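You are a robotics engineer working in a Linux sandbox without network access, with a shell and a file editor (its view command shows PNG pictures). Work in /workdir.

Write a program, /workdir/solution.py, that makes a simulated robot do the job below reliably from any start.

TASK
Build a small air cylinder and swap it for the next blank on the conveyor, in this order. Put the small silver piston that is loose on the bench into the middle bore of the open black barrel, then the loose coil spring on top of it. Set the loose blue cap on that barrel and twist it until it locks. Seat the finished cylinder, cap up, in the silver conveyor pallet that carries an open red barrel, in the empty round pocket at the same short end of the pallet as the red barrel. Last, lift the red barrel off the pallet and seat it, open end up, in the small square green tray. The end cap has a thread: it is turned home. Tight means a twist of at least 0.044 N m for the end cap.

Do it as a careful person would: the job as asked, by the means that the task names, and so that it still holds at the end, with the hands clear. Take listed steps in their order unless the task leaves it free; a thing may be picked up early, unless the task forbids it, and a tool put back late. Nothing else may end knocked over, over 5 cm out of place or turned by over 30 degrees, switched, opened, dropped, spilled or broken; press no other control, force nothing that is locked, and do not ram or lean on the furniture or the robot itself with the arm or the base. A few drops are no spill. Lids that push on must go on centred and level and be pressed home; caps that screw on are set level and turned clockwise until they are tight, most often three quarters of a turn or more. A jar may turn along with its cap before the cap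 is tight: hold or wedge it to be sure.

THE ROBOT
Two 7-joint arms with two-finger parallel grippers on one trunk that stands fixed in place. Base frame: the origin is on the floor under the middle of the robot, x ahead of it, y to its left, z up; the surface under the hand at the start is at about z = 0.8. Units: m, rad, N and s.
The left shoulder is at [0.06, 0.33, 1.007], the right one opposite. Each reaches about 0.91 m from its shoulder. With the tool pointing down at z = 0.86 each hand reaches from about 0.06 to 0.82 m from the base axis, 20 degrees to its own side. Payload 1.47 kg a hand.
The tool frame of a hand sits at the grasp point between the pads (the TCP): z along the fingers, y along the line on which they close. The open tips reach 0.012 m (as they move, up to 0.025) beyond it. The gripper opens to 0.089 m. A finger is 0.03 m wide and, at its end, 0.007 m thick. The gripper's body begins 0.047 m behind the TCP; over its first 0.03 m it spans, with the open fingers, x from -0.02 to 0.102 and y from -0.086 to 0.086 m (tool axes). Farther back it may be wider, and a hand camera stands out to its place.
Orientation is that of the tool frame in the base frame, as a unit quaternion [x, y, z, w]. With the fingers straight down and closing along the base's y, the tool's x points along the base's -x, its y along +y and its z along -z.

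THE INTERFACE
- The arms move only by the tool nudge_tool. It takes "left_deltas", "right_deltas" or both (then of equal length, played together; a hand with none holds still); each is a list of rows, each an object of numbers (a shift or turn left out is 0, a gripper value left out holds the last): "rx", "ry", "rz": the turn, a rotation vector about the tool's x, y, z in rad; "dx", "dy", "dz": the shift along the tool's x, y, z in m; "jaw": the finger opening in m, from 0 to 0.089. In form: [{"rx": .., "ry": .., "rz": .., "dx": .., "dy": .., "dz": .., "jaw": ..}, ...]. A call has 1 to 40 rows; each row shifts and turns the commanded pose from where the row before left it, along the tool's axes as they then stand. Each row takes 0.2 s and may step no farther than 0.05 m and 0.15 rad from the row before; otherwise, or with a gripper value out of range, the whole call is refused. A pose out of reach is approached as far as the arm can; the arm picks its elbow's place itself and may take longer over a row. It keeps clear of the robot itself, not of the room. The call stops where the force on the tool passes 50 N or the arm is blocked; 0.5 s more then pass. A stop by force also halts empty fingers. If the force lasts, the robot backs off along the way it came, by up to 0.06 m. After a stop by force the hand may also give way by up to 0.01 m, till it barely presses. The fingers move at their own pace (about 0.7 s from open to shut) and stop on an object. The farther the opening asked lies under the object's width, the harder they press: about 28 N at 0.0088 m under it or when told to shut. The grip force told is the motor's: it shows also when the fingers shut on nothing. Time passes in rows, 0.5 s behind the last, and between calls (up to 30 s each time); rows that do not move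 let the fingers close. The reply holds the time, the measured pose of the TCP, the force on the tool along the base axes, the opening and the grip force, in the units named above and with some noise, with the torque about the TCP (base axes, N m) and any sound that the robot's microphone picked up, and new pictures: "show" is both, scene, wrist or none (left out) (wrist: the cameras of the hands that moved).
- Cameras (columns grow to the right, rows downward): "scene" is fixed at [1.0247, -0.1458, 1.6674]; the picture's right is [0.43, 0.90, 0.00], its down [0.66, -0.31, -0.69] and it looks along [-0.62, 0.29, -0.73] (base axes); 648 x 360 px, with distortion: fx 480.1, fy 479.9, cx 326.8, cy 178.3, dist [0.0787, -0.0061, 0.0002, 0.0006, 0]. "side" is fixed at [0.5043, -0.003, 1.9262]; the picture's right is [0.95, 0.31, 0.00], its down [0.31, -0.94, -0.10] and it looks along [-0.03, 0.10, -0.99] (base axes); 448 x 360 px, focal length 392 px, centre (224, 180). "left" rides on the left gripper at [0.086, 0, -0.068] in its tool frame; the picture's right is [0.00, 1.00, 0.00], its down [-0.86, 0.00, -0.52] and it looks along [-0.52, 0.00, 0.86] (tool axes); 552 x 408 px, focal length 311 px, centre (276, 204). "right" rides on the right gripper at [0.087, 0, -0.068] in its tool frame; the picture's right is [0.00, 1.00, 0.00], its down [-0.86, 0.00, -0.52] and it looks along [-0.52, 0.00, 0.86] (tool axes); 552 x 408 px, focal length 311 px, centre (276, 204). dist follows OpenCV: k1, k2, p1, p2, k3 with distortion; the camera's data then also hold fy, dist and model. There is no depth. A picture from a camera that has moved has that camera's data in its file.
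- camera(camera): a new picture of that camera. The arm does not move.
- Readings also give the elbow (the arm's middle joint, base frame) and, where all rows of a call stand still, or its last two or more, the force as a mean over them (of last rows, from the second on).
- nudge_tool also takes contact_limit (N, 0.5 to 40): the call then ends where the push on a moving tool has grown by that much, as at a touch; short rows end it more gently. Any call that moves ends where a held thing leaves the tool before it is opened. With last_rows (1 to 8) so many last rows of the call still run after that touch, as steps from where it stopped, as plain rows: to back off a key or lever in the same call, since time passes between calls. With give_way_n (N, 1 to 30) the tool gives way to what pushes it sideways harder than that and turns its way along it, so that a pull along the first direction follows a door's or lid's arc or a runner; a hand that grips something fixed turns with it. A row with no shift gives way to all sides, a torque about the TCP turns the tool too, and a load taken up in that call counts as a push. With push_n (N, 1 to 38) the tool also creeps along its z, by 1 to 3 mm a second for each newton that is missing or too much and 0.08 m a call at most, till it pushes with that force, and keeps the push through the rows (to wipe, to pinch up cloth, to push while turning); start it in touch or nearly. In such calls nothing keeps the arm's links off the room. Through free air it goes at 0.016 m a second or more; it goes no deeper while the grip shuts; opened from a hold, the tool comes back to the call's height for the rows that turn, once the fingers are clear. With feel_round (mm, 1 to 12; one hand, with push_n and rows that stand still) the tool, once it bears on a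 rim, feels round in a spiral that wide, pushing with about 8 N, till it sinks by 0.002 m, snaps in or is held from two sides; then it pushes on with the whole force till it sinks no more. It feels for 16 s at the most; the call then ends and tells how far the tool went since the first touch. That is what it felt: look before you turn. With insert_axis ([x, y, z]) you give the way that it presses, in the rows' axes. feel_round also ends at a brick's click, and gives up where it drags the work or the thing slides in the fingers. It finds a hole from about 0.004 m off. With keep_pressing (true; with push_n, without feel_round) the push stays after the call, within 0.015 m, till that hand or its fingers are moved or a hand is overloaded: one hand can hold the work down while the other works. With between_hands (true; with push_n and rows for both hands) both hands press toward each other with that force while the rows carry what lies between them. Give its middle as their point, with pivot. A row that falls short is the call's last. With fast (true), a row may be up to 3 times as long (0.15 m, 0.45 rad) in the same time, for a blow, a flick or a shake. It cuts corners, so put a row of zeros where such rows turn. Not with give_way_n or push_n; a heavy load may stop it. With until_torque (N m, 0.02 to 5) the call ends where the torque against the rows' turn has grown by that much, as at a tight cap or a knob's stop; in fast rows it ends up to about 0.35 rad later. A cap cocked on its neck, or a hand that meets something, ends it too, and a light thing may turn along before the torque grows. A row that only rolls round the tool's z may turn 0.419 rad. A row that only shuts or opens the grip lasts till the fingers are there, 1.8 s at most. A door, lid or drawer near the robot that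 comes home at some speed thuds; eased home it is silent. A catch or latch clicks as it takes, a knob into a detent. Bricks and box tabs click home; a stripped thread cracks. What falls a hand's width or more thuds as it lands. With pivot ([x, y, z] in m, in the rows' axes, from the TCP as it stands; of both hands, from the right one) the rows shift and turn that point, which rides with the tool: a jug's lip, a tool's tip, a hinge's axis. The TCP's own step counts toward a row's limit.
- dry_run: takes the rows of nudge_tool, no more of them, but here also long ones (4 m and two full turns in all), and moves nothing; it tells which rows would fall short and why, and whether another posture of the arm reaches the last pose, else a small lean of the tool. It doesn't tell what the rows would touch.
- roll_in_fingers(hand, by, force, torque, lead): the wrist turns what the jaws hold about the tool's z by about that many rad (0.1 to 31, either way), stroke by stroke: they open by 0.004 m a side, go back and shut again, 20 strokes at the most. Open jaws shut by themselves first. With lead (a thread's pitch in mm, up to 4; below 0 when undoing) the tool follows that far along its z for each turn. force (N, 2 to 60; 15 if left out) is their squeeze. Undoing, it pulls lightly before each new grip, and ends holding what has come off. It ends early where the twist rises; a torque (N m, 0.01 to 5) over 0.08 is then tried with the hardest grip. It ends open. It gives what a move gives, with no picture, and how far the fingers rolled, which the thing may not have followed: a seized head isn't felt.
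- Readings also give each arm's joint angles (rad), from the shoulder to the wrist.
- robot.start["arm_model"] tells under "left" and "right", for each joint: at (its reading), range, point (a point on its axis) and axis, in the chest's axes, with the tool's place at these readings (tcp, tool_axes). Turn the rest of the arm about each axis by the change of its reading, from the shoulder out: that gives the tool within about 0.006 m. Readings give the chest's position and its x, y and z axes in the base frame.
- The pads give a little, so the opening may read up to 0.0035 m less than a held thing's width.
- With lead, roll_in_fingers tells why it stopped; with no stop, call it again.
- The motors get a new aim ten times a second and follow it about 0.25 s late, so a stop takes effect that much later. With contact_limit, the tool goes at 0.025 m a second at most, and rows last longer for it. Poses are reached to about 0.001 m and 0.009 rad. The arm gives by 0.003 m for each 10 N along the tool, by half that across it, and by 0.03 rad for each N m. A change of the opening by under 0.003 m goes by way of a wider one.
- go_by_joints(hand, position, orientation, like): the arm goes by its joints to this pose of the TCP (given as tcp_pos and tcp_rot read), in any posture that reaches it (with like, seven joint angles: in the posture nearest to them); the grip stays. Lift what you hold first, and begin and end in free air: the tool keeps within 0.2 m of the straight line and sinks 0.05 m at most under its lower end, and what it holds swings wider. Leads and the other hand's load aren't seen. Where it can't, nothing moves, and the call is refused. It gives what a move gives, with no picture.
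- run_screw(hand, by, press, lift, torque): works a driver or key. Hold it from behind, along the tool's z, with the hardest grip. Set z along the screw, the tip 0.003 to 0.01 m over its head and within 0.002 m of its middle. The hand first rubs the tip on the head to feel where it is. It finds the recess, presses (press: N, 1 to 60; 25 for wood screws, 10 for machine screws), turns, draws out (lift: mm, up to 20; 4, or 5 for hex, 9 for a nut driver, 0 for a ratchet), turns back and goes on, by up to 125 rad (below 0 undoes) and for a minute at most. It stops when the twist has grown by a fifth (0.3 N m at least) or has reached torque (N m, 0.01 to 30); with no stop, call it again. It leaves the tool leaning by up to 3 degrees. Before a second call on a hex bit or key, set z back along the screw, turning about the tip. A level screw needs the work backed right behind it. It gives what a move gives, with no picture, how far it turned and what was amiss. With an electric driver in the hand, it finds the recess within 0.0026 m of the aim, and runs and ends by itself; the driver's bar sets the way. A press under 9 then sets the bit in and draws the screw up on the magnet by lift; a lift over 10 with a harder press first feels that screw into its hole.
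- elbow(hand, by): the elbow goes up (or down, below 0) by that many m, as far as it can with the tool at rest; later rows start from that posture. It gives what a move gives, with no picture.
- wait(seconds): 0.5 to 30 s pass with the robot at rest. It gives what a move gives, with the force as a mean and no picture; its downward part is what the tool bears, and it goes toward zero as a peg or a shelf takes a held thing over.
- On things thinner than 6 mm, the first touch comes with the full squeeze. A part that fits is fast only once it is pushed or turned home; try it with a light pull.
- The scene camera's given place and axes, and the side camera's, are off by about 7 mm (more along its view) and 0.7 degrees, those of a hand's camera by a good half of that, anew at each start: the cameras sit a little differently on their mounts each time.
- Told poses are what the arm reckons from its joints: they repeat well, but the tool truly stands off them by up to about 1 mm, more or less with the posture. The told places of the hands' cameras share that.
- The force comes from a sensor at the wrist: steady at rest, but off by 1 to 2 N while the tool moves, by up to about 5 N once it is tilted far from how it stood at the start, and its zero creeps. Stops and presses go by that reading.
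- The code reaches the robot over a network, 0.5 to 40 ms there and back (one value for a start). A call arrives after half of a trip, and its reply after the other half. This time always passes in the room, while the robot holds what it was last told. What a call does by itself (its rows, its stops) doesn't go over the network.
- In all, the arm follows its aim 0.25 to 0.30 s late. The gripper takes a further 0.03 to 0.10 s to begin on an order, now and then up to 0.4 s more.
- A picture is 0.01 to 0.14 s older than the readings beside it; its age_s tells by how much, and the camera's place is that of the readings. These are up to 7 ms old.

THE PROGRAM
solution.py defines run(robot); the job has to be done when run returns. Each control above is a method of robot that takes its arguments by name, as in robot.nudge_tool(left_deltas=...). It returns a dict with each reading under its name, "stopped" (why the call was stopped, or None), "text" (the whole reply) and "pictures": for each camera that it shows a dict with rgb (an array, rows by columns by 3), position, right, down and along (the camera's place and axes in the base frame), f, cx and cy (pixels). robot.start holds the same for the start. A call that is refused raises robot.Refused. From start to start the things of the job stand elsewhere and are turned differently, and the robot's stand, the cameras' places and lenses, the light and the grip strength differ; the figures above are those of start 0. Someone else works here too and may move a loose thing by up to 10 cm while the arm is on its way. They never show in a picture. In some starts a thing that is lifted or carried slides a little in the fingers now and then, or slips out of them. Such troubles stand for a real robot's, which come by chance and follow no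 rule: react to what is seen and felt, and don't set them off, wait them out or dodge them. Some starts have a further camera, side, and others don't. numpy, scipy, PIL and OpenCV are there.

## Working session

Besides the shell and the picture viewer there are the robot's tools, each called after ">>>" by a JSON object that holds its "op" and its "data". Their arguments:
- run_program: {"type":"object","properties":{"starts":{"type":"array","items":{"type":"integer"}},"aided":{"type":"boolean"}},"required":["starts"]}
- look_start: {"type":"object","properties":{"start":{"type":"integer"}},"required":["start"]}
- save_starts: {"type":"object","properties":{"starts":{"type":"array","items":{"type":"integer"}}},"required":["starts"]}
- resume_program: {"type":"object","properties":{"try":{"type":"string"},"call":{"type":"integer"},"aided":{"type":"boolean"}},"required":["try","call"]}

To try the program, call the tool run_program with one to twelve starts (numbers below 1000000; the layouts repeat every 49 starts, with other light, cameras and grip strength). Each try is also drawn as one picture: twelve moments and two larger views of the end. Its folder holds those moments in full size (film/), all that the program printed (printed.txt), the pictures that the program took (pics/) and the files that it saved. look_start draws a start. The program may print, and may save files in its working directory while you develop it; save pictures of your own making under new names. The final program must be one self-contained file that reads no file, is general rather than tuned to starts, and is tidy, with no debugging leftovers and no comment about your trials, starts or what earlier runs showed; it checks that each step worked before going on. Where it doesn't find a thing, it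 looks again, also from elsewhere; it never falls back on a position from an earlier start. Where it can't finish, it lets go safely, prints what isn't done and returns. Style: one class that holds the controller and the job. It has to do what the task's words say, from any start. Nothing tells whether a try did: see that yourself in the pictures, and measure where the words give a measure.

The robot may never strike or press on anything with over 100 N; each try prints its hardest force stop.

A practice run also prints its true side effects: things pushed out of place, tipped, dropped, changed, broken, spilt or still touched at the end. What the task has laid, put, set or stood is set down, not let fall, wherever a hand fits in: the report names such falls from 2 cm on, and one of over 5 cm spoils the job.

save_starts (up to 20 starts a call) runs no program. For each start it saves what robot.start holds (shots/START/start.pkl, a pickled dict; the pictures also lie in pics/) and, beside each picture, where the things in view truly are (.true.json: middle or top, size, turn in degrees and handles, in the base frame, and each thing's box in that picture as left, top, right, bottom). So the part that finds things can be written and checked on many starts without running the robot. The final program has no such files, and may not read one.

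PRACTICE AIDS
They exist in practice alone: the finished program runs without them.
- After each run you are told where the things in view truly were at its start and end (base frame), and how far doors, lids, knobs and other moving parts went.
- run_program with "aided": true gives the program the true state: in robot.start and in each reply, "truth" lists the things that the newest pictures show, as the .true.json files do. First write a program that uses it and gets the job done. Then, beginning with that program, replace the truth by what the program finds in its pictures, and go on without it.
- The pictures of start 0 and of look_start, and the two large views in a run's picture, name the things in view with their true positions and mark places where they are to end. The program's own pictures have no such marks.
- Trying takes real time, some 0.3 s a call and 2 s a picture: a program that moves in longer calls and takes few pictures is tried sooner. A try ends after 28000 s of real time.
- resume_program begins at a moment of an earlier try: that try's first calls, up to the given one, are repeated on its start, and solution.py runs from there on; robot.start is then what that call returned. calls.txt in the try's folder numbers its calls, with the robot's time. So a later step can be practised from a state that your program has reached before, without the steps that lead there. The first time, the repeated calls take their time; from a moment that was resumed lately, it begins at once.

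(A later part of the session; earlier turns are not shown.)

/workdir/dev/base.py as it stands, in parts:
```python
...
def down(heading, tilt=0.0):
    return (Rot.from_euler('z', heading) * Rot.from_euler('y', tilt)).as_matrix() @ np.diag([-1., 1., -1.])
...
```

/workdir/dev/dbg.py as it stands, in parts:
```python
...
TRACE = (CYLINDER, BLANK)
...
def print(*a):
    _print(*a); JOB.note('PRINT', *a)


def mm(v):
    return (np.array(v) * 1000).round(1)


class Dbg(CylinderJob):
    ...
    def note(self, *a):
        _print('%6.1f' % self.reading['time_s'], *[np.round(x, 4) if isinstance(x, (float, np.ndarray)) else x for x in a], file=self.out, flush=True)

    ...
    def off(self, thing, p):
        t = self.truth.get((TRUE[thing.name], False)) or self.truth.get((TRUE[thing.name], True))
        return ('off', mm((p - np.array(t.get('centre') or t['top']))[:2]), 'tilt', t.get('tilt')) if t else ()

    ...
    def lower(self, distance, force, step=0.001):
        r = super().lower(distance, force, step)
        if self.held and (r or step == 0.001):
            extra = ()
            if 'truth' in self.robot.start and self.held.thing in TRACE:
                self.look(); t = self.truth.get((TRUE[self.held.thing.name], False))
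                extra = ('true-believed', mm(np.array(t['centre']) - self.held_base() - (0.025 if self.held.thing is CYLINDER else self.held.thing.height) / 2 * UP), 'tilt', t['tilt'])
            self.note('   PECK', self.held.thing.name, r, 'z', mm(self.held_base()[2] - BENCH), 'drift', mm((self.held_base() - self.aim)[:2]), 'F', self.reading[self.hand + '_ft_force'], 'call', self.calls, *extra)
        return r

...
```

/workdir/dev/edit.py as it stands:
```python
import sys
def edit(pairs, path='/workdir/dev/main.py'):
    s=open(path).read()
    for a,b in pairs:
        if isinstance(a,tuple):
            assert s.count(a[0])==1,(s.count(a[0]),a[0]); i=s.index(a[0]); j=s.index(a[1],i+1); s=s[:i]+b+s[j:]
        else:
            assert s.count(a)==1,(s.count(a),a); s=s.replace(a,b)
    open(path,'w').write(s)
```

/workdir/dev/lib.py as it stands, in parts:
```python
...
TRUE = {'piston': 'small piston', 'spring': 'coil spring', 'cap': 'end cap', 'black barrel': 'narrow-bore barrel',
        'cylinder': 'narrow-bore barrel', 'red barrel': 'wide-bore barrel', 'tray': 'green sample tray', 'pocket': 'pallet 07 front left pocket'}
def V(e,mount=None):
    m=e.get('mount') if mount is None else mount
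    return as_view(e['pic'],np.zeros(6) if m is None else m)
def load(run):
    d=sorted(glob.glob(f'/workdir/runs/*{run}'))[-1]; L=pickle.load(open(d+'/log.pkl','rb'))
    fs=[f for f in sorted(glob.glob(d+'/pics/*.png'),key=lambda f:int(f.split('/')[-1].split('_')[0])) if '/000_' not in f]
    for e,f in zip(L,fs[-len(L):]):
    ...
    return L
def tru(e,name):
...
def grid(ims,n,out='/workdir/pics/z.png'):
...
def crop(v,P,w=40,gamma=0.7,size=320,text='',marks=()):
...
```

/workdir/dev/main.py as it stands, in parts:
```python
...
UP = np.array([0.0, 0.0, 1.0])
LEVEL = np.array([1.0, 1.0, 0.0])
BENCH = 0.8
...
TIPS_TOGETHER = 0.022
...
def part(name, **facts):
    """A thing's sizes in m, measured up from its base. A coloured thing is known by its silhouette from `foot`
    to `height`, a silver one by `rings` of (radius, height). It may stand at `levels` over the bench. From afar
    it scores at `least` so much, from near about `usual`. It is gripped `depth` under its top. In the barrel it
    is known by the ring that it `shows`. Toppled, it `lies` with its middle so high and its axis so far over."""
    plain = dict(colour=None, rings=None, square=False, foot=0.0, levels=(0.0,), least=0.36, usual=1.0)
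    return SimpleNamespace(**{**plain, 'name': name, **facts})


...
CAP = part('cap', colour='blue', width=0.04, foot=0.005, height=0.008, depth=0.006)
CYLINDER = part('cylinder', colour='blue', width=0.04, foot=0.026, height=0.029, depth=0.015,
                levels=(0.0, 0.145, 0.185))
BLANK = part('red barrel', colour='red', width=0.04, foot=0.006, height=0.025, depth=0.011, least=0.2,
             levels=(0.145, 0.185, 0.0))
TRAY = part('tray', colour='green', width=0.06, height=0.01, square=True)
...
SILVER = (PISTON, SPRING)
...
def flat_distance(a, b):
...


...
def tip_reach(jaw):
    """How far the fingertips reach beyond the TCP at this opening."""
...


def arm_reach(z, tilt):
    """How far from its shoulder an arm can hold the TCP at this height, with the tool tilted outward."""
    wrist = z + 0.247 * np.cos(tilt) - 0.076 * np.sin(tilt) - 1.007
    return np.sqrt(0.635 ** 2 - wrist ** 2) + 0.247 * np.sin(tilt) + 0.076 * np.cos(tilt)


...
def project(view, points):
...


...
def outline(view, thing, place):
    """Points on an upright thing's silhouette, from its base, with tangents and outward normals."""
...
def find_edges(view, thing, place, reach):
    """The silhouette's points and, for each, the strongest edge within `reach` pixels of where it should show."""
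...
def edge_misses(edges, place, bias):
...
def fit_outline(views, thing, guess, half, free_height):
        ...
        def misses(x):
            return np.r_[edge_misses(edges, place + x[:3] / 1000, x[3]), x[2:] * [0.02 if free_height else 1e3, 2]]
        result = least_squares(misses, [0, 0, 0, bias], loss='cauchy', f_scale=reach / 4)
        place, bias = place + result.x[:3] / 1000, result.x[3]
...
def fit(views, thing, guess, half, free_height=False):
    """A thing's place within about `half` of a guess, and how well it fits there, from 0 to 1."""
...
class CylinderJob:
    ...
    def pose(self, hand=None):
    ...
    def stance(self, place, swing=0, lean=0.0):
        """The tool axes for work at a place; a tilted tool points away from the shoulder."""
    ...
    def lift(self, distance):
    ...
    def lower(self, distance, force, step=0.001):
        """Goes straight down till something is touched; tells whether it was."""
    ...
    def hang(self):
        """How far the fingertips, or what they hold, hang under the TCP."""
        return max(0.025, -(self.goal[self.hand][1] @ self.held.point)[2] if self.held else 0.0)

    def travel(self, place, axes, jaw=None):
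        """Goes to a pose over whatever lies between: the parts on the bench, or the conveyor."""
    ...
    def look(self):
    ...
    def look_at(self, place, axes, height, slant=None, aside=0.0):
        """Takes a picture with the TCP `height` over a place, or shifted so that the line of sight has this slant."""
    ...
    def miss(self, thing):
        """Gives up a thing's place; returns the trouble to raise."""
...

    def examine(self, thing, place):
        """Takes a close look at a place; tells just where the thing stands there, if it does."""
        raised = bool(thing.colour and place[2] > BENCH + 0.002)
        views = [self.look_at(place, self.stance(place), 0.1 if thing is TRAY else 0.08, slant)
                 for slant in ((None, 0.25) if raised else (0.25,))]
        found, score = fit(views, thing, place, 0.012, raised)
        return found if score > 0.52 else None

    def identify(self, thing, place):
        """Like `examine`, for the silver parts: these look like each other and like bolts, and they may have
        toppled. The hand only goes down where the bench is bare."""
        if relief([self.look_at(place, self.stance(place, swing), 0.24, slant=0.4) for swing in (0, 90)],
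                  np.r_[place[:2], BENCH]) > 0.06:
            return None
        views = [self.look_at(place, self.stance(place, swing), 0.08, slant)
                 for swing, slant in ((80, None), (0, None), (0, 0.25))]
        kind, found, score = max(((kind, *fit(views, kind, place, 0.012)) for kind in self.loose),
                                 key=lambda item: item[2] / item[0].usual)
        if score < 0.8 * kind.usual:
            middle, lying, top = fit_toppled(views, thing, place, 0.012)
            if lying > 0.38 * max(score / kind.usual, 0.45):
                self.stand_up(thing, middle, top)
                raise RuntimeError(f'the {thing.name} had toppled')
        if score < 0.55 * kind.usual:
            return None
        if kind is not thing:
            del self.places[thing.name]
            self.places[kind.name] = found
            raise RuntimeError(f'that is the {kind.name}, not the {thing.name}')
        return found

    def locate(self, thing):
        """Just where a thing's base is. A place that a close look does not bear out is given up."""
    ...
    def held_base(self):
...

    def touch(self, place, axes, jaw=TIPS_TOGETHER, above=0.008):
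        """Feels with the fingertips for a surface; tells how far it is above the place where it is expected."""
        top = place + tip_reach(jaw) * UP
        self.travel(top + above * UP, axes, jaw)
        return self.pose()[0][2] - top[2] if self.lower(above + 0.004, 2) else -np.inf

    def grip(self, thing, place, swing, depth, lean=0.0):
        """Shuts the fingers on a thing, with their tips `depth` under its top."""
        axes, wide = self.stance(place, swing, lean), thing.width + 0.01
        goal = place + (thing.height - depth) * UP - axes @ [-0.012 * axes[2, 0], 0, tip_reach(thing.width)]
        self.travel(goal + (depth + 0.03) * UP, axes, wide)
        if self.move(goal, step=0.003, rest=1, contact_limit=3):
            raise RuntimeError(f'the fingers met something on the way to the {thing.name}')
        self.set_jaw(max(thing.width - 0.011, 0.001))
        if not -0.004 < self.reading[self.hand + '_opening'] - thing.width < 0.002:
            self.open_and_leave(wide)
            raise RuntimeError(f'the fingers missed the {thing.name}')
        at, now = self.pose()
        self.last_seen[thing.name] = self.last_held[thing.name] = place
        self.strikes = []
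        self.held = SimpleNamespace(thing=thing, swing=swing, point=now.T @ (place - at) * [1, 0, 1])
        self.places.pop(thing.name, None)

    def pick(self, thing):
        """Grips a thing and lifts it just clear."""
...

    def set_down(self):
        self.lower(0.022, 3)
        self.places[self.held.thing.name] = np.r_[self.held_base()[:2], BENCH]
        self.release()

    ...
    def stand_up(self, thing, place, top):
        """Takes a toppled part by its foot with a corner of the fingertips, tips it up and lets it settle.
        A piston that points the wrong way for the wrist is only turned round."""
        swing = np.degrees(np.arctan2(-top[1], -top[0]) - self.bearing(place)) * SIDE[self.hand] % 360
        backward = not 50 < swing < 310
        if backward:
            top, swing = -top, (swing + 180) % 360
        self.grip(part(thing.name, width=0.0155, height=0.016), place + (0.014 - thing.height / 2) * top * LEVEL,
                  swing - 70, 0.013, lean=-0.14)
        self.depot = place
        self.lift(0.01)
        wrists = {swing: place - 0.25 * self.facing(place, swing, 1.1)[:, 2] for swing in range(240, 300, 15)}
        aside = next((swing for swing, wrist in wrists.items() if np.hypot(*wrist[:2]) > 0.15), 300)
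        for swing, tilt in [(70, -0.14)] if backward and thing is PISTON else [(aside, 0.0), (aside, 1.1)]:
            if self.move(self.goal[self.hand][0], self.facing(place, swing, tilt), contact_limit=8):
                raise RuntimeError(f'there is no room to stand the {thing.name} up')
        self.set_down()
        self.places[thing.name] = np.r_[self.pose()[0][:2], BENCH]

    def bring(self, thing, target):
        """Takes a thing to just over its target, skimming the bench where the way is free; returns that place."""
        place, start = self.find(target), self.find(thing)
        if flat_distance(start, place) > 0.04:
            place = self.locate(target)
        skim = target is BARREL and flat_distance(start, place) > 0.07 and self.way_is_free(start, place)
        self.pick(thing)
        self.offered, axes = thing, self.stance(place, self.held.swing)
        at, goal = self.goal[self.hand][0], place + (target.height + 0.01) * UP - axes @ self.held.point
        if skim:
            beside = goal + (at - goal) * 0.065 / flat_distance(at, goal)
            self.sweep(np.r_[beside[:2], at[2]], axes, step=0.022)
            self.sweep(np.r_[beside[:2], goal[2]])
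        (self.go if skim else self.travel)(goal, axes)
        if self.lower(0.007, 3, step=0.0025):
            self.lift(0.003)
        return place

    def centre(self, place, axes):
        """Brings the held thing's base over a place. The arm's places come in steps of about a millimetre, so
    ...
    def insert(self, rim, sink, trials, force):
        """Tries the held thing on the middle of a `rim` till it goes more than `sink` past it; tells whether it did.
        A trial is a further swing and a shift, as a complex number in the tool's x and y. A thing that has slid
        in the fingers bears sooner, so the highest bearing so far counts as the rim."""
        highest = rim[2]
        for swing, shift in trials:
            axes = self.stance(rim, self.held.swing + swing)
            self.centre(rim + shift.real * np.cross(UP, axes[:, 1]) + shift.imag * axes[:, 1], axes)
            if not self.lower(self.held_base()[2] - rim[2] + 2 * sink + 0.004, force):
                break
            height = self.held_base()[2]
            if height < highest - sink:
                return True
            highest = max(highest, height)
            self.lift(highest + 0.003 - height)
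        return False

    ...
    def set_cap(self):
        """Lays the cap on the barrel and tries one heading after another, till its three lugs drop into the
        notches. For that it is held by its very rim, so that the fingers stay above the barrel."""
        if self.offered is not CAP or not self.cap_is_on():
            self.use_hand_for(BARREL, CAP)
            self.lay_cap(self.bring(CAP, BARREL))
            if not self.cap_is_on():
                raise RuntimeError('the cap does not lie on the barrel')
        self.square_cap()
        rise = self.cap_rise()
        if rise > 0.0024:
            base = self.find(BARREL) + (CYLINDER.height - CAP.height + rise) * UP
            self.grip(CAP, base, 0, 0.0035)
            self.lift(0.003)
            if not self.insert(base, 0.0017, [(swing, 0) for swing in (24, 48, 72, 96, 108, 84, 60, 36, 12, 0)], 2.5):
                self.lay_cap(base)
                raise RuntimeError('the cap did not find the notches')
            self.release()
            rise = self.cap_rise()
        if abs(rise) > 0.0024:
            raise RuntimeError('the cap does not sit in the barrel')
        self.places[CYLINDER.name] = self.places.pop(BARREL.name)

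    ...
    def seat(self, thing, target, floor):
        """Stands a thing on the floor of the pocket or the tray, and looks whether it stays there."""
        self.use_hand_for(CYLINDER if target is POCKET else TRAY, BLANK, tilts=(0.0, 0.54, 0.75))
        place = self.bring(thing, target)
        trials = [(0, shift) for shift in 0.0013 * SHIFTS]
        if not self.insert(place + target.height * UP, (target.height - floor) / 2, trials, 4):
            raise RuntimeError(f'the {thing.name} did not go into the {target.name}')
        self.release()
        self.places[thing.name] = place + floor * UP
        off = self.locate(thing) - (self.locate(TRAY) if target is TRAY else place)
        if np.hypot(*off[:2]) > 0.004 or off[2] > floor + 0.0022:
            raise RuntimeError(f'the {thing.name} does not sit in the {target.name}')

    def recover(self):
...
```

View /workdir/pics/z.png

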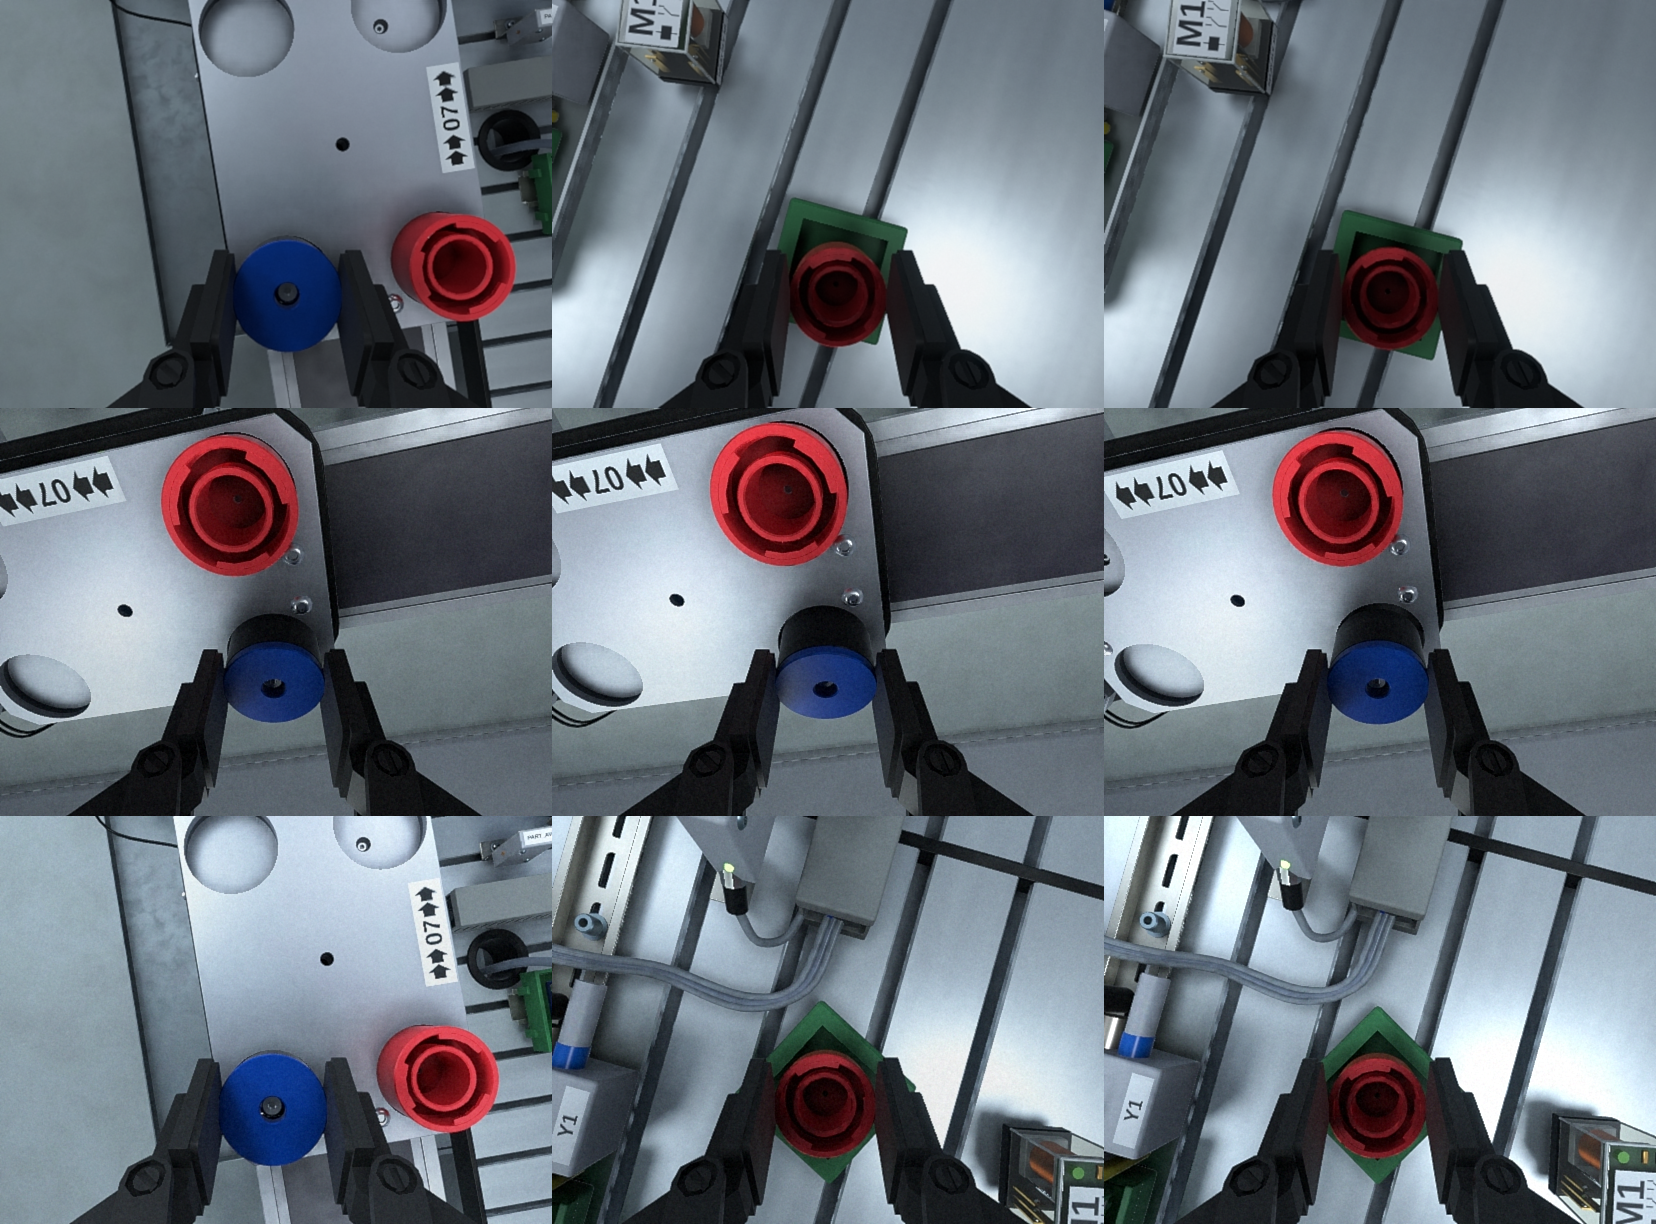

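```bash
cd /workdir/dev; cat > t.py <<'E'
from lib import *
import glob
for run in ('030_start11','030_start21','030_start36','030_start18','030_start26','030_start42'):
    L=load(run); print(run)
    for i,e in enumerate(L):
        if not e['held'] or not e['tag'].startswith('lower'): continue
        th={'cylinder':CYLINDER,'red barrel':BLANK}[e['held'][0]]
        v=V(e); at,ax=e['pose']; guess=at+ax@e['held'][1]
        t=tru(e,th.name)-0.0125*UP; tilt=e['truth'][(TRUE[th.name],False)]['tilt']
        t0=time.time()
        p,s=fit([v],th,guess-0.004*UP,0.008,True)
        print('  ',i,th.name,'true-believed',((t-guess)*1000).round(1),'fit-true',((p-t)*1000).round(1),round(s,2),'tilt',tilt,round(time.time()-t0,2))
E
python t.py
```

```text
030_start11
   44 cylinder true-believed [ 1.4  0.2 -0.5] fit-true [-1.   0.1 -0.5] 0.99 tilt 3 0.08
   51 red barrel true-believed [ -0.5   3.  -10.1] fit-true [-1.1  0.4 -0.5] 0.85 tilt 1 0.08
   52 red barrel true-believed [ -1.    4.1 -10.6] fit-true [-0.8  0.1 -0.8] 0.86 tilt 3 0.09
   53 red barrel true-believed [ -0.9   4.  -10.3] fit-true [-0.6  0.5 -0.9] 0.85 tilt 3 0.08
   54 red barrel true-believed [ -0.8   3.8 -10.2] fit-true [-1.   0.2 -1.3] 0.74 tilt 4 0.08
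   55 red barrel true-believed [ -0.6   4.2 -10.5] fit-true [-1.   0.  -0.8] 0.83 tilt 3 0.08
   56 red barrel true-believed [ -1.4   4.6 -10.2] fit-true [-1.3  1.1 -3.5] 0.61 tilt 7 0.08
   57 red barrel true-believed [ -1.6   4.8 -10.6] fit-true [-1.1  1.1 -3.3] 0.6 tilt 7 0.08
   58 red barrel true-believed [ -1.8   4.7 -11.2] fit-true [-0.6  0.8 -1.1] 0.63 tilt 9 0.08
   64 red barrel true-believed [0.1 0.4 2.7] fit-true [-0.8  3.2  0.5] 0.64 tilt 9 0.09
030_start21
   53 cylinder true-believed [ 0.3  0.2 -7.2] fit-true [-1.1  0.1 -1.2] 0.72 tilt 1 0.07
   54 cylinder true-believed [ 0.2 -0.1 -7.4] fit-true [-0.5 -0.1 -0.8] 0.75 tilt 1 0.07
   55 cylinder true-believed [-0.5  0.5 -7.8] fit-true [ 1.2 -1.9  3.3] 0.83 tilt 2 0.08
   56 cylinder true-believed [ 0.2 -0.3 -7.1] fit-true [-4.4  5.3 -7.1] 0.72 tilt 1 0.08
   57 cylinder true-believed [-0.6  0.5 -7.5] fit-true [ 2.3 -4.7  5.8] 0.82 tilt 1 0.08
   58 cylinder true-believed [ 0.3 -1.1 -7.3] fit-true [ 5.4 -9.  12. ] 0.14 tilt 7 0.09
   59 cylinder true-believed [-0.6  0.6 -7.3] fit-true [ 0.6 -1.2  1.8] 0.92 tilt 2 0.08
   60 cylinder true-believed [-0.8  1.  -7.2] fit-true [-1.2  1.5 -2.4] 0.88 tilt 3 0.08
   61 cylinder true-believed [ 0.   0.8 -7. ] fit-true [-2.   1.2 -2.2] 0.88 tilt 3 0.08
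   62 cylinder true-believed [-0.4  1.1 -7.5] fit-true [ 1.6 -3.7  4.3] 0.86 tilt 2 0.08
   63 cylinder true-believed [ 0.2  0.  -7.7] fit-true [-2.1  2.  -1.7] 0.81 tilt 2 0.09
   64 cylinder true-believed [-0.7  0.1 -7.1] fit-true [-1.4  1.8 -2.4] 0.86 tilt 3 0.08
   65 cylinder true-believed [-0.3  1.  -7.3] fit-true [-0.  -1.2  1.3] 0.86 tilt 2 0.08
   66 cylinder true-believed [-0.4 -0.  -6.9] fit-true [ 2.4 -3.5  5.1] 0.88 tilt 1 0.08
   67 cylinder true-believed [-0.1 -0.1 -7.9] fit-true [ 2.5 -3.7  6.4] 0.86 tilt 1 0.07
   68 cylinder true-believed [ 0.2  0.1 -7.6] fit-true [ 0.3 -2.8  3.6] 0.86 tilt 2 0.08
   69 cylinder true-believed [-0.5  0.3 -6.8] fit-true [-3.2  4.3 -6.1] 0.62 tilt 1 0.08
   70 cylinder true-believed [-0.4 -0.5 -7.4] fit-true [ 2.2  4.7 -6.9] 0.69 tilt 0 0.08
   73 cylinder true-believed [ 0.   0.9 -8. ] fit-true [-1.1 -1.8 -1.1] 0.75 tilt 1 0.07
   74 cylinder true-believed [-0.5  1.1 -8.2] fit-true [-0.9 -2.1 -1.5] 0.86 tilt 1 0.07
   75 cylinder true-believed [ 0.2  0.7 -7.4] fit-true [-1.5 -1.7 -1.6] 0.78 tilt 1 0.07
   82 red barrel true-believed [ 0.1 -0.3  1.1] fit-true [-1.2  1.9 -2.1] 0.62 tilt 1 0.08
030_start36
   44 cylinder true-believed [ 0.1 -0.8 -0.5] fit-true [-0.8  0.8 -1.6] 0.92 tilt 2 0.06
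   51 red barrel true-believed [-0.1  1.3 -4.8] fit-true [ 0.1  1.1 -1.9] 0.7 tilt 1 0.07
   52 red barrel true-believed [-0.5  2.2 -6.9] fit-true [ 0.3  0.9 -1.6] 0.65 tilt 2 0.08
   53 red barrel true-believed [-0.7  1.9 -6.7] fit-true [ 0.3  0.9 -1.7] 0.73 tilt 1 0.07
   54 red barrel true-believed [-1.1  2.  -6.8] fit-true [ 0.8  0.8 -1.8] 0.69 tilt 2 0.08
   55 red barrel true-believed [-0.5  1.5 -6.5] fit-true [ 0.4  0.8 -1.3] 0.71 tilt 1 0.08
   56 red barrel true-believed [-0.4  1.7 -6.8] fit-true [-0.   1.  -1.7] 0.71 tilt 2 0.08
   57 red barrel true-believed [-0.3  1.8 -6.7] fit-true [ 0.1  0.9 -1.8] 0.68 tilt 1 0.08
   58 red barrel true-believed [-0.6  1.7 -6.9] fit-true [-0.3  1.7 -2.5] 0.58 tilt 2 0.08
   59 red barrel true-believed [-0.5  1.6 -6.7] fit-true [ 0.   1.4 -1.2] 0.68 tilt 1 0.08
   60 red barrel true-believed [-0.9  1.9 -6.7] fit-true [ 0.4  0.6 -1.9] 0.68 tilt 1 0.07
   61 red barrel true-believed [-0.3  1.9 -6.5] fit-true [ 0.1  0.6 -1.7] 0.7 tilt 1 0.07
   62 red barrel true-believed [-0.4  1.5 -7.3] fit-true [-0.2  1.1 -1.1] 0.69 tilt 0 0.07
   63 red barrel true-believed [-1.3  2.  -6.6] fit-true [ 0.6  0.5 -1.7] 0.7 tilt 1 0.08
   64 red barrel true-believed [-1.1  1.6 -6.7] fit-true [ 0.7  0.8 -1.2] 0.74 tilt 1 0.07
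   65 red barrel true-believed [-1.6  3.5 -9.2] fit-true [ 0.5  0.8 -1.2] 0.7 tilt 2 0.08
   66 red barrel true-believed [-1.5  3.2 -8.9] fit-true [ 0.8  0.8 -1.2] 0.79 tilt 1 0.08
   67 red barrel true-believed [-1.5  3.7 -9.2] fit-true [ 0.7  0.4 -0.9] 0.79 tilt 1 0.08
   68 red barrel true-believed [ 0.2  3.7 -9. ] fit-true [ 0.2  1.4 -3.3] 0.77 tilt 0 0.07
   71 red barrel true-believed [0.4 0.1 0.3] fit-true [ 0.3 -2.7 -2.6] 0.62 tilt 1 0.09
030_start18
   43 cylinder true-believed [1.3 0.  0.6] fit-true [-1.   0.8 -1.8] 0.99 tilt 0 0.06
   44 cylinder true-believed [1.1 0.2 0.5] fit-true [-1.2  0.3 -1.7] 0.97 tilt 1 0.06
   51 red barrel true-believed [ 0.6 -0.2  0.9] fit-true [-0.1  0.   0.4] 0.75 tilt 1 0.07
030_start26
   43 cylinder true-believed [ 1.2 -0.  -0.2] fit-true [-1.   0.5 -1.1] 1.0 tilt 0 0.07
   44 cylinder true-believed [1.1 0.2 0.2] fit-true [-1.   0.3 -1.7] 1.0 tilt 1 0.07
   51 red barrel true-believed [0.1 0.2 1. ] fit-true [-0.1  0.7 -1.3] 0.67 tilt 1 0.07
030_start42
   58 cylinder true-believed [0.1 1.8 0.3] fit-true [-0.5 -2.7 -2.7] 0.96 tilt 1 0.07
   65 red barrel true-believed [-0.1  2.5  0.1] fit-true [-0.3 -2.2 -2.2] 0.68 tilt 4 0.07
```

```bash
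cd /workdir/dev; cat > t.py <<'E'
from lib import *
ims=[]
for run,ids in (('030_start21',(53,56,57,66)),('030_start36',(44,51,65,71)),('030_start11',(44,51,56,64))):
    L=load(run)
    for i in ids:
        e=L[i]
        th={'cylinder':CYLINDER,'red barrel':BLANK}[e['held'][0]]
        v=V(e); at,ax=e['pose']; guess=at+ax@e['held'][1]
        t=tru(e,th.name)-0.0125*UP
        p,s=fit([v],th,guess-0.004*UP,0.008,True)
        c=t+0.02*UP; w=75; size=400;k=size/(2*w); u=project(v,c)
        im=crop(v,c,w,0.6,size,text=f'{i} {s:.2f}',marks=[t+outline(v,th,t)[0]])
        ed=find_edges(v,th,p,3)
        for q in ed.pixels: cv2.circle(im,tuple(int(round(x)) for x in (q-u)*k+size/2),1,(0,255,0),-1)
        ims.append(im)
grid(ims,4)
E
python t.py
```

```text
(no output)
```

View /workdir/pics/z.png

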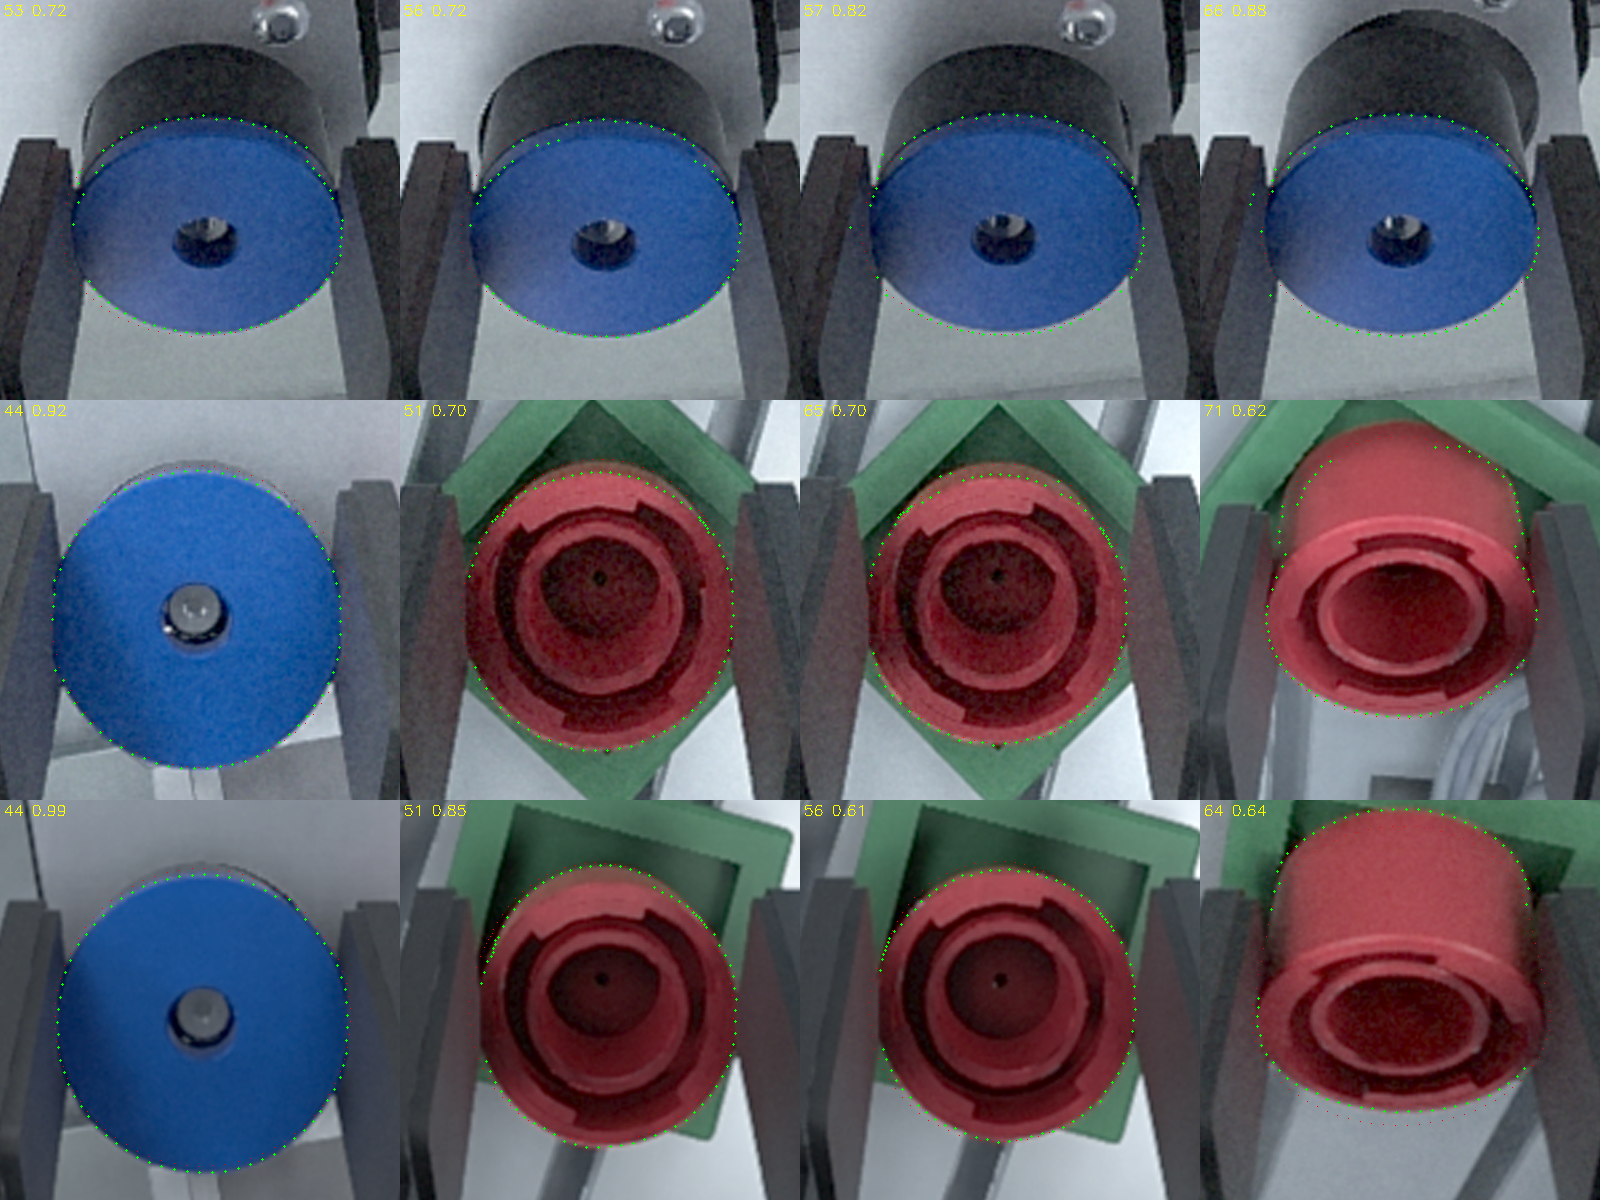

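```bash
cd /workdir/dev; cat > t.py <<'E'
from lib import *
import glob
W=[2]
def fit_outline(views, thing, guess, half, free_height):
    place, bias, share = np.array(guess, float), 0.0, 0.0
    for reach in (max(3.0, min(half, 0.005) * views[0].f / np.linalg.norm(views[0].origin - place)), 3, 2):
        edges = [find_edges(v, thing, place, reach) for v in views]
        if sum(len(e.points) for e in edges) < 12:
            return place, 0.0
        def misses(x):
            return np.r_[edge_misses(edges, place + x[:3] / 1000, x[3]), x[2] * (0.02 if free_height else 1e3), (x[3]-W[1])*W[0]]
        result = least_squares(misses, [0, 0, 0, bias if W[0]<100 else W[1]], loss='cauchy', f_scale=reach / 4)
        place, bias = place + result.x[:3] / 1000, result.x[3]
        share = np.sum(np.abs(result.fun[:-2]) < 1.0) / sum(e.count for e in edges)
    return (place if free_height else np.r_[place[:2], guess[2]]), float(share)
import lib; lib.fit_outline=fit_outline
H=[];X=[]
for d in sorted(glob.glob('/workdir/runs/02[4-9]*')+glob.glob('/workdir/runs/030*')):
    run=d.split('/')[-1]
    try: L=load(run)
    except Exception: continue
    for i,e in enumerate(L):
        if e.get('held') and e['tag'].startswith('lower') and e['held'][0] in('cylinder','red barrel'):
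            th={'cylinder':CYLINDER,'red barrel':BLANK}[e['held'][0]]
            at,ax=e['pose']
            if e['truth'][(TRUE[th.name],False)]['tilt']<5: H.append((run,i,th,[V(e)],at+ax@e['held'][1],tru(e,th.name)-0.0125*UP,abs(ax[2,0])>0.2))
        if e['tag'].startswith('examine') and L[i-1]['tag']==e['tag'] and e['call']-L[i-1]['call']<5 and e['truth']:
            for th in (CYLINDER,BLANK):
                t=tru(e,th.name)
                if t is not None and flat_distance(t,e['pose'][0])<0.045 and t[2]>0.814 and flat_distance(t,L[i-1]['pose'][0])<0.004: X.append((run,i,th,[V(L[i-1]),V(e)],t-0.0125*UP,t-0.0125*UP,abs(e['pose'][1][2,0])>0.2))
print(len(H),len(X))
for w in ([2,0],[1e3,0],[1e3,-0.4]):
    W[:]=w; print('W',w)
    for name,D,dz in (('hand',H,0.004),('examine',X,0)):
        for th in (CYLINDER,BLANK):
            for tilted in (False,True):
                E=np.array([np.r_[(p-t)*1000,s] for run,i,k,vs,g,t,tl in D if k is th and tl==tilted for p,s in [fit(vs,th,g-dz*UP,0.008,True)]])
                if len(E): print('  ',name,th.name,tilted,len(E),'xy max',np.hypot(*E[:,:2].T).max().round(1),'xy mean',np.hypot(*E[:,:2].T).mean().round(1),'z',E[:,2].mean().round(1),E[:,2].std().round(1),E[:,2].min().round(1),E[:,2].max().round(1),'share',E[:,3].min().round(2),E[:,3].mean().round(2))
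E
python t.py
```

```text
62 0
W [2, 0]
   hand cylinder False 20 xy max 6.9 xy mean 3.0 z -0.2 3.9 -7.1 6.4 share 0.62 0.81
   hand cylinder True 11 xy max 2.7 xy mean 1.4 z -2.0 0.8 -3.8 -0.5 share 0.92 0.96
   hand red barrel False 2 xy max 2.7 xy mean 2.5 z -2.3 0.2 -2.6 -2.1 share 0.62 0.62
   hand red barrel True 29 xy max 2.2 xy mean 1.0 z -1.4 0.7 -3.3 0.4 share 0.58 0.72
W [1000.0, 0]
   hand cylinder False 20 xy max 4.3 xy mean 2.3 z -2.0 1.0 -3.6 -0.5 share 0.74 0.8
   hand cylinder True 11 xy max 2.7 xy mean 1.4 z -2.0 0.8 -3.8 -0.5 share 0.92 0.96
   hand red barrel False 2 xy max 3.2 xy mean 3.0 z -2.7 0.1 -2.9 -2.6 share 0.61 0.61
   hand red barrel True 29 xy max 2.1 xy mean 1.0 z -1.4 0.7 -3.2 0.2 share 0.64 0.73
W [1000.0, -0.4]
   hand cylinder False 20 xy max 3.5 xy mean 1.8 z -1.1 0.9 -2.6 0.3 share 0.74 0.8
   hand cylinder True 11 xy max 2.7 xy mean 1.2 z -1.1 0.8 -2.7 0.3 share 0.92 0.97
   hand red barrel False 2 xy max 4.7 xy mean 3.1 z 1.2 2.4 -1.3 3.6 share 0.56 0.58
   hand red barrel True 29 xy max 2.4 xy mean 0.9 z -0.4 0.8 -2.3 1.2 share 0.64 0.73
```

```bash
cd /workdir/dev; cat > /tmp/e.py <<'E'
from edit import edit
edit([
('''    it scores at `least` so much, from near about `usual`. It is gripped `depth` under its top. In the barrel it
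    is known by the ring that it `shows`. Toppled, it `lies` with its middle so high and its axis so far over."""
    plain = dict(colour=None, rings=None, square=False, foot=0.0, levels=(0.0,), least=0.36, usual=1.0)
''','''    it scores at `least` so much, from near about `usual`. It is gripped `depth` under its top, and carried with
    some `slack` for sliding in the fingers. In the barrel it is known by the ring that it `shows`. Toppled, it
    `lies` with its middle so high and its axis so far over."""
    plain = dict(colour=None, rings=None, square=False, foot=0.0, levels=(0.0,), least=0.36, usual=1.0, slack=0.0)
'''),
("foot=0.026, height=0.029, depth=0.015,\n", "foot=0.026, height=0.029, depth=0.02, slack=0.012,\n"),
("foot=0.006, height=0.025, depth=0.011, least=0.2,\n", "foot=0.006, height=0.025, depth=0.0165, slack=0.012, least=0.2,\n"),
('''def arm_reach(z, tilt):''','''def tips_on(place, axes, jaw):
    """Where the TCP is when the fingertips are over a place, with their lowest corners level with it."""
    sine = axes[2, 0]
    return place - axes @ [-0.02 * sine, 0, tip_reach(jaw)] + (0.015 - 0.02 * abs(sine)) * abs(sine) * UP


def arm_reach(z, tilt):'''),
('''            return np.r_[edge_misses(edges, place + x[:3] / 1000, x[3]), x[2:] * [0.02 if free_height else 1e3, 2]]
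''','''            return np.r_[edge_misses(edges, place + x[:3] / 1000, x[3]), x[2:] * stiffness]
'''),
('''    place, bias, share = np.array(guess, float), 0.0, 0.0
''','''    place, bias, share = np.array(guess, float), 0.0, 0.0
    stiffness = [0.02, 1e3] if free_height else [1e3, 2]
'''),
('''        return max(0.025, -(self.goal[self.hand][1] @ self.held.point)[2] if self.held else 0.0)
''','''        return max(0.025, self.held.thing.slack - (self.goal[self.hand][1] @ self.held.point)[2] if self.held else 0.0)
'''),
('"""How far the fingertips, or what they hold, hang under the TCP."""','"""How far the fingertips, or what they hold, may hang under the TCP."""'),
(('    def examine(self, thing, place):','    def identify('),'''    def examine(self, thing, place):
        """Takes a close look at a place; tells just where the thing stands there, if it does. The height of a
        thing that stands above the bench is felt."""
        raised = bool(thing.colour and place[2] > BENCH + 0.002)
        views = [self.look_at(place, self.stance(place), 0.1 if thing is TRAY else 0.08, 0.25)]
        found, score = fit(views, thing, place, 0.012, raised)
        if score < 0.52:
            return None
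        if raised:
            rise = self.touch(found + thing.height * UP, self.stance(place), jaw=0.03, above=0.014)
            self.lift(0.01)
            return fit(views, thing, found + rise * UP, 0.003)[0] if rise > -np.inf else None
        return found

'''),
(('    def touch(self, place','    def grip('),'''    def follow_slide(self):
        """Looks whether the held thing has slid in the fingers; under an upright tool it slides straight down.
        Its rounded edges make it seem a little farther off than it is."""
        if self.held.thing.slack:
            view, base = self.look(), self.held_base()
            seen, score = fit([view], self.held.thing, base - 0.004 * UP, 0.008, True)
            slide = seen + 0.013 * (view.origin - seen) - base
            if score > 0.5 and -0.018 < slide[2] < -0.002:
                self.held.point += self.pose()[1].T @ slide * [self.tilt > 0, 0, 1]

    def touch(self, place, axes, jaw=TIPS_TOGETHER, above=0.008):
        """Feels with the fingertips for a surface; tells how far it is above the place where it is expected."""
        top = tips_on(place, axes, jaw)
        self.travel(top + above * UP, axes, jaw)
        return self.pose()[0][2] - top[2] if self.lower(above + 0.006, 2) else -np.inf

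'''),
('''        goal = place + (thing.height - depth) * UP - axes @ [-0.012 * axes[2, 0], 0, tip_reach(thing.width)]
''','''        goal = tips_on(place + (thing.height - depth) * UP, axes, thing.width)
'''),
('''place + (0.014 - thing.height / 2) * top * LEVEL,
                  swing - 70, 0.013, lean=-0.14)''','''place + (0.015 - thing.height / 2) * top * LEVEL,
                  swing - 70, 0.015, lean=-0.14)'''),
('''        at, goal = self.goal[self.hand][0], place + (target.height + 0.01) * UP - axes @ self.held.point
''','''        at, goal = self.goal[self.hand][0], place + (target.height + 0.01 + thing.slack) * UP - axes @ self.held.point
'''),
('''        if self.lower(0.007, 3, step=0.0025):
            self.lift(0.003)
        return place
''','''        if self.lower(0.007, 3, step=0.0025):
            self.lift(0.003)
        self.follow_slide()
        return place
'''),
('''        highest = rim[2]
''','''        highest, clear = rim[2], 0.003 if self.held.thing in SILVER else 2 * sink + 0.0025
'''),
('''                break
            height = self.held_base()[2]
''','''                break
            self.follow_slide()
            height = self.held_base()[2]
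'''),
('self.lift(highest + 0.003 - height)','self.lift(highest + clear - height)'),
('''            self.grip(CAP, base, 0, 0.0035)
            self.lift(0.003)
''','''            self.grip(CAP, base, 0, 0.0035)
            self.lift(0.006)
'''),
('''        off = self.locate(thing) - (self.locate(TRAY) if target is TRAY else place)
        if np.hypot(*off[:2]) > 0.004 or off[2] > floor + 0.0022:
            raise RuntimeError(f'the {thing.name} does not sit in the {target.name}')
''','''        off = self.locate(thing) - place
        if np.hypot(*off[:2]) > 0.008 or abs(off[2] - floor) > 0.002:
            self.miss(target)
            self.pick(thing)
            raise RuntimeError(f'the {thing.name} does not sit in the {target.name}')
'''),
('"""Stands a thing on the floor of the pocket or the tray, and looks whether it stays there."""',
 '''"""Stands a thing on the floor of the pocket or the tray. One that is not then down in it is taken up again,
        so that the next attempt begins with it level on the bench."""'''),
],'main.py')
edit([('''    def set_down(self):''','''    def follow_slide(self):
        before = self.held.point.copy(); super().follow_slide()
        if self.held.thing in TRACE:
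            t = self.truth.get((TRUE[self.held.thing.name], False)) if 'truth' in self.robot.start else None
            self.note('   SLIDE', mm(self.pose()[1] @ (self.held.point - before)), *(('true-believed', mm(np.array(t['centre']) - self.held_base() - 0.0125 * UP), 'tilt', t['tilt']) if t else ()))

    def set_down(self):'''),
(('''            extra = ()
''','''            self.note('   PECK\''''),'''            extra = ()
'''),
],'dbg.py')
E
PYTHONPATH=. python /tmp/e.py; awk 'length>120' main.py; grep -n "extra = ()" -A3 dbg.py; cat main.py dbg.py > ../solution.py
```

```text
131:            extra = ()
132-            self.note('   PECK', self.held.thing.name, r, 'z', mm(self.held_base()[2] - BENCH), 'drift', mm((self.held_base() - self.aim)[:2]), 'F', self.reading[self.hand + '_ft_force'], 'call', self.calls, *extra)
133-        return r
134-
```

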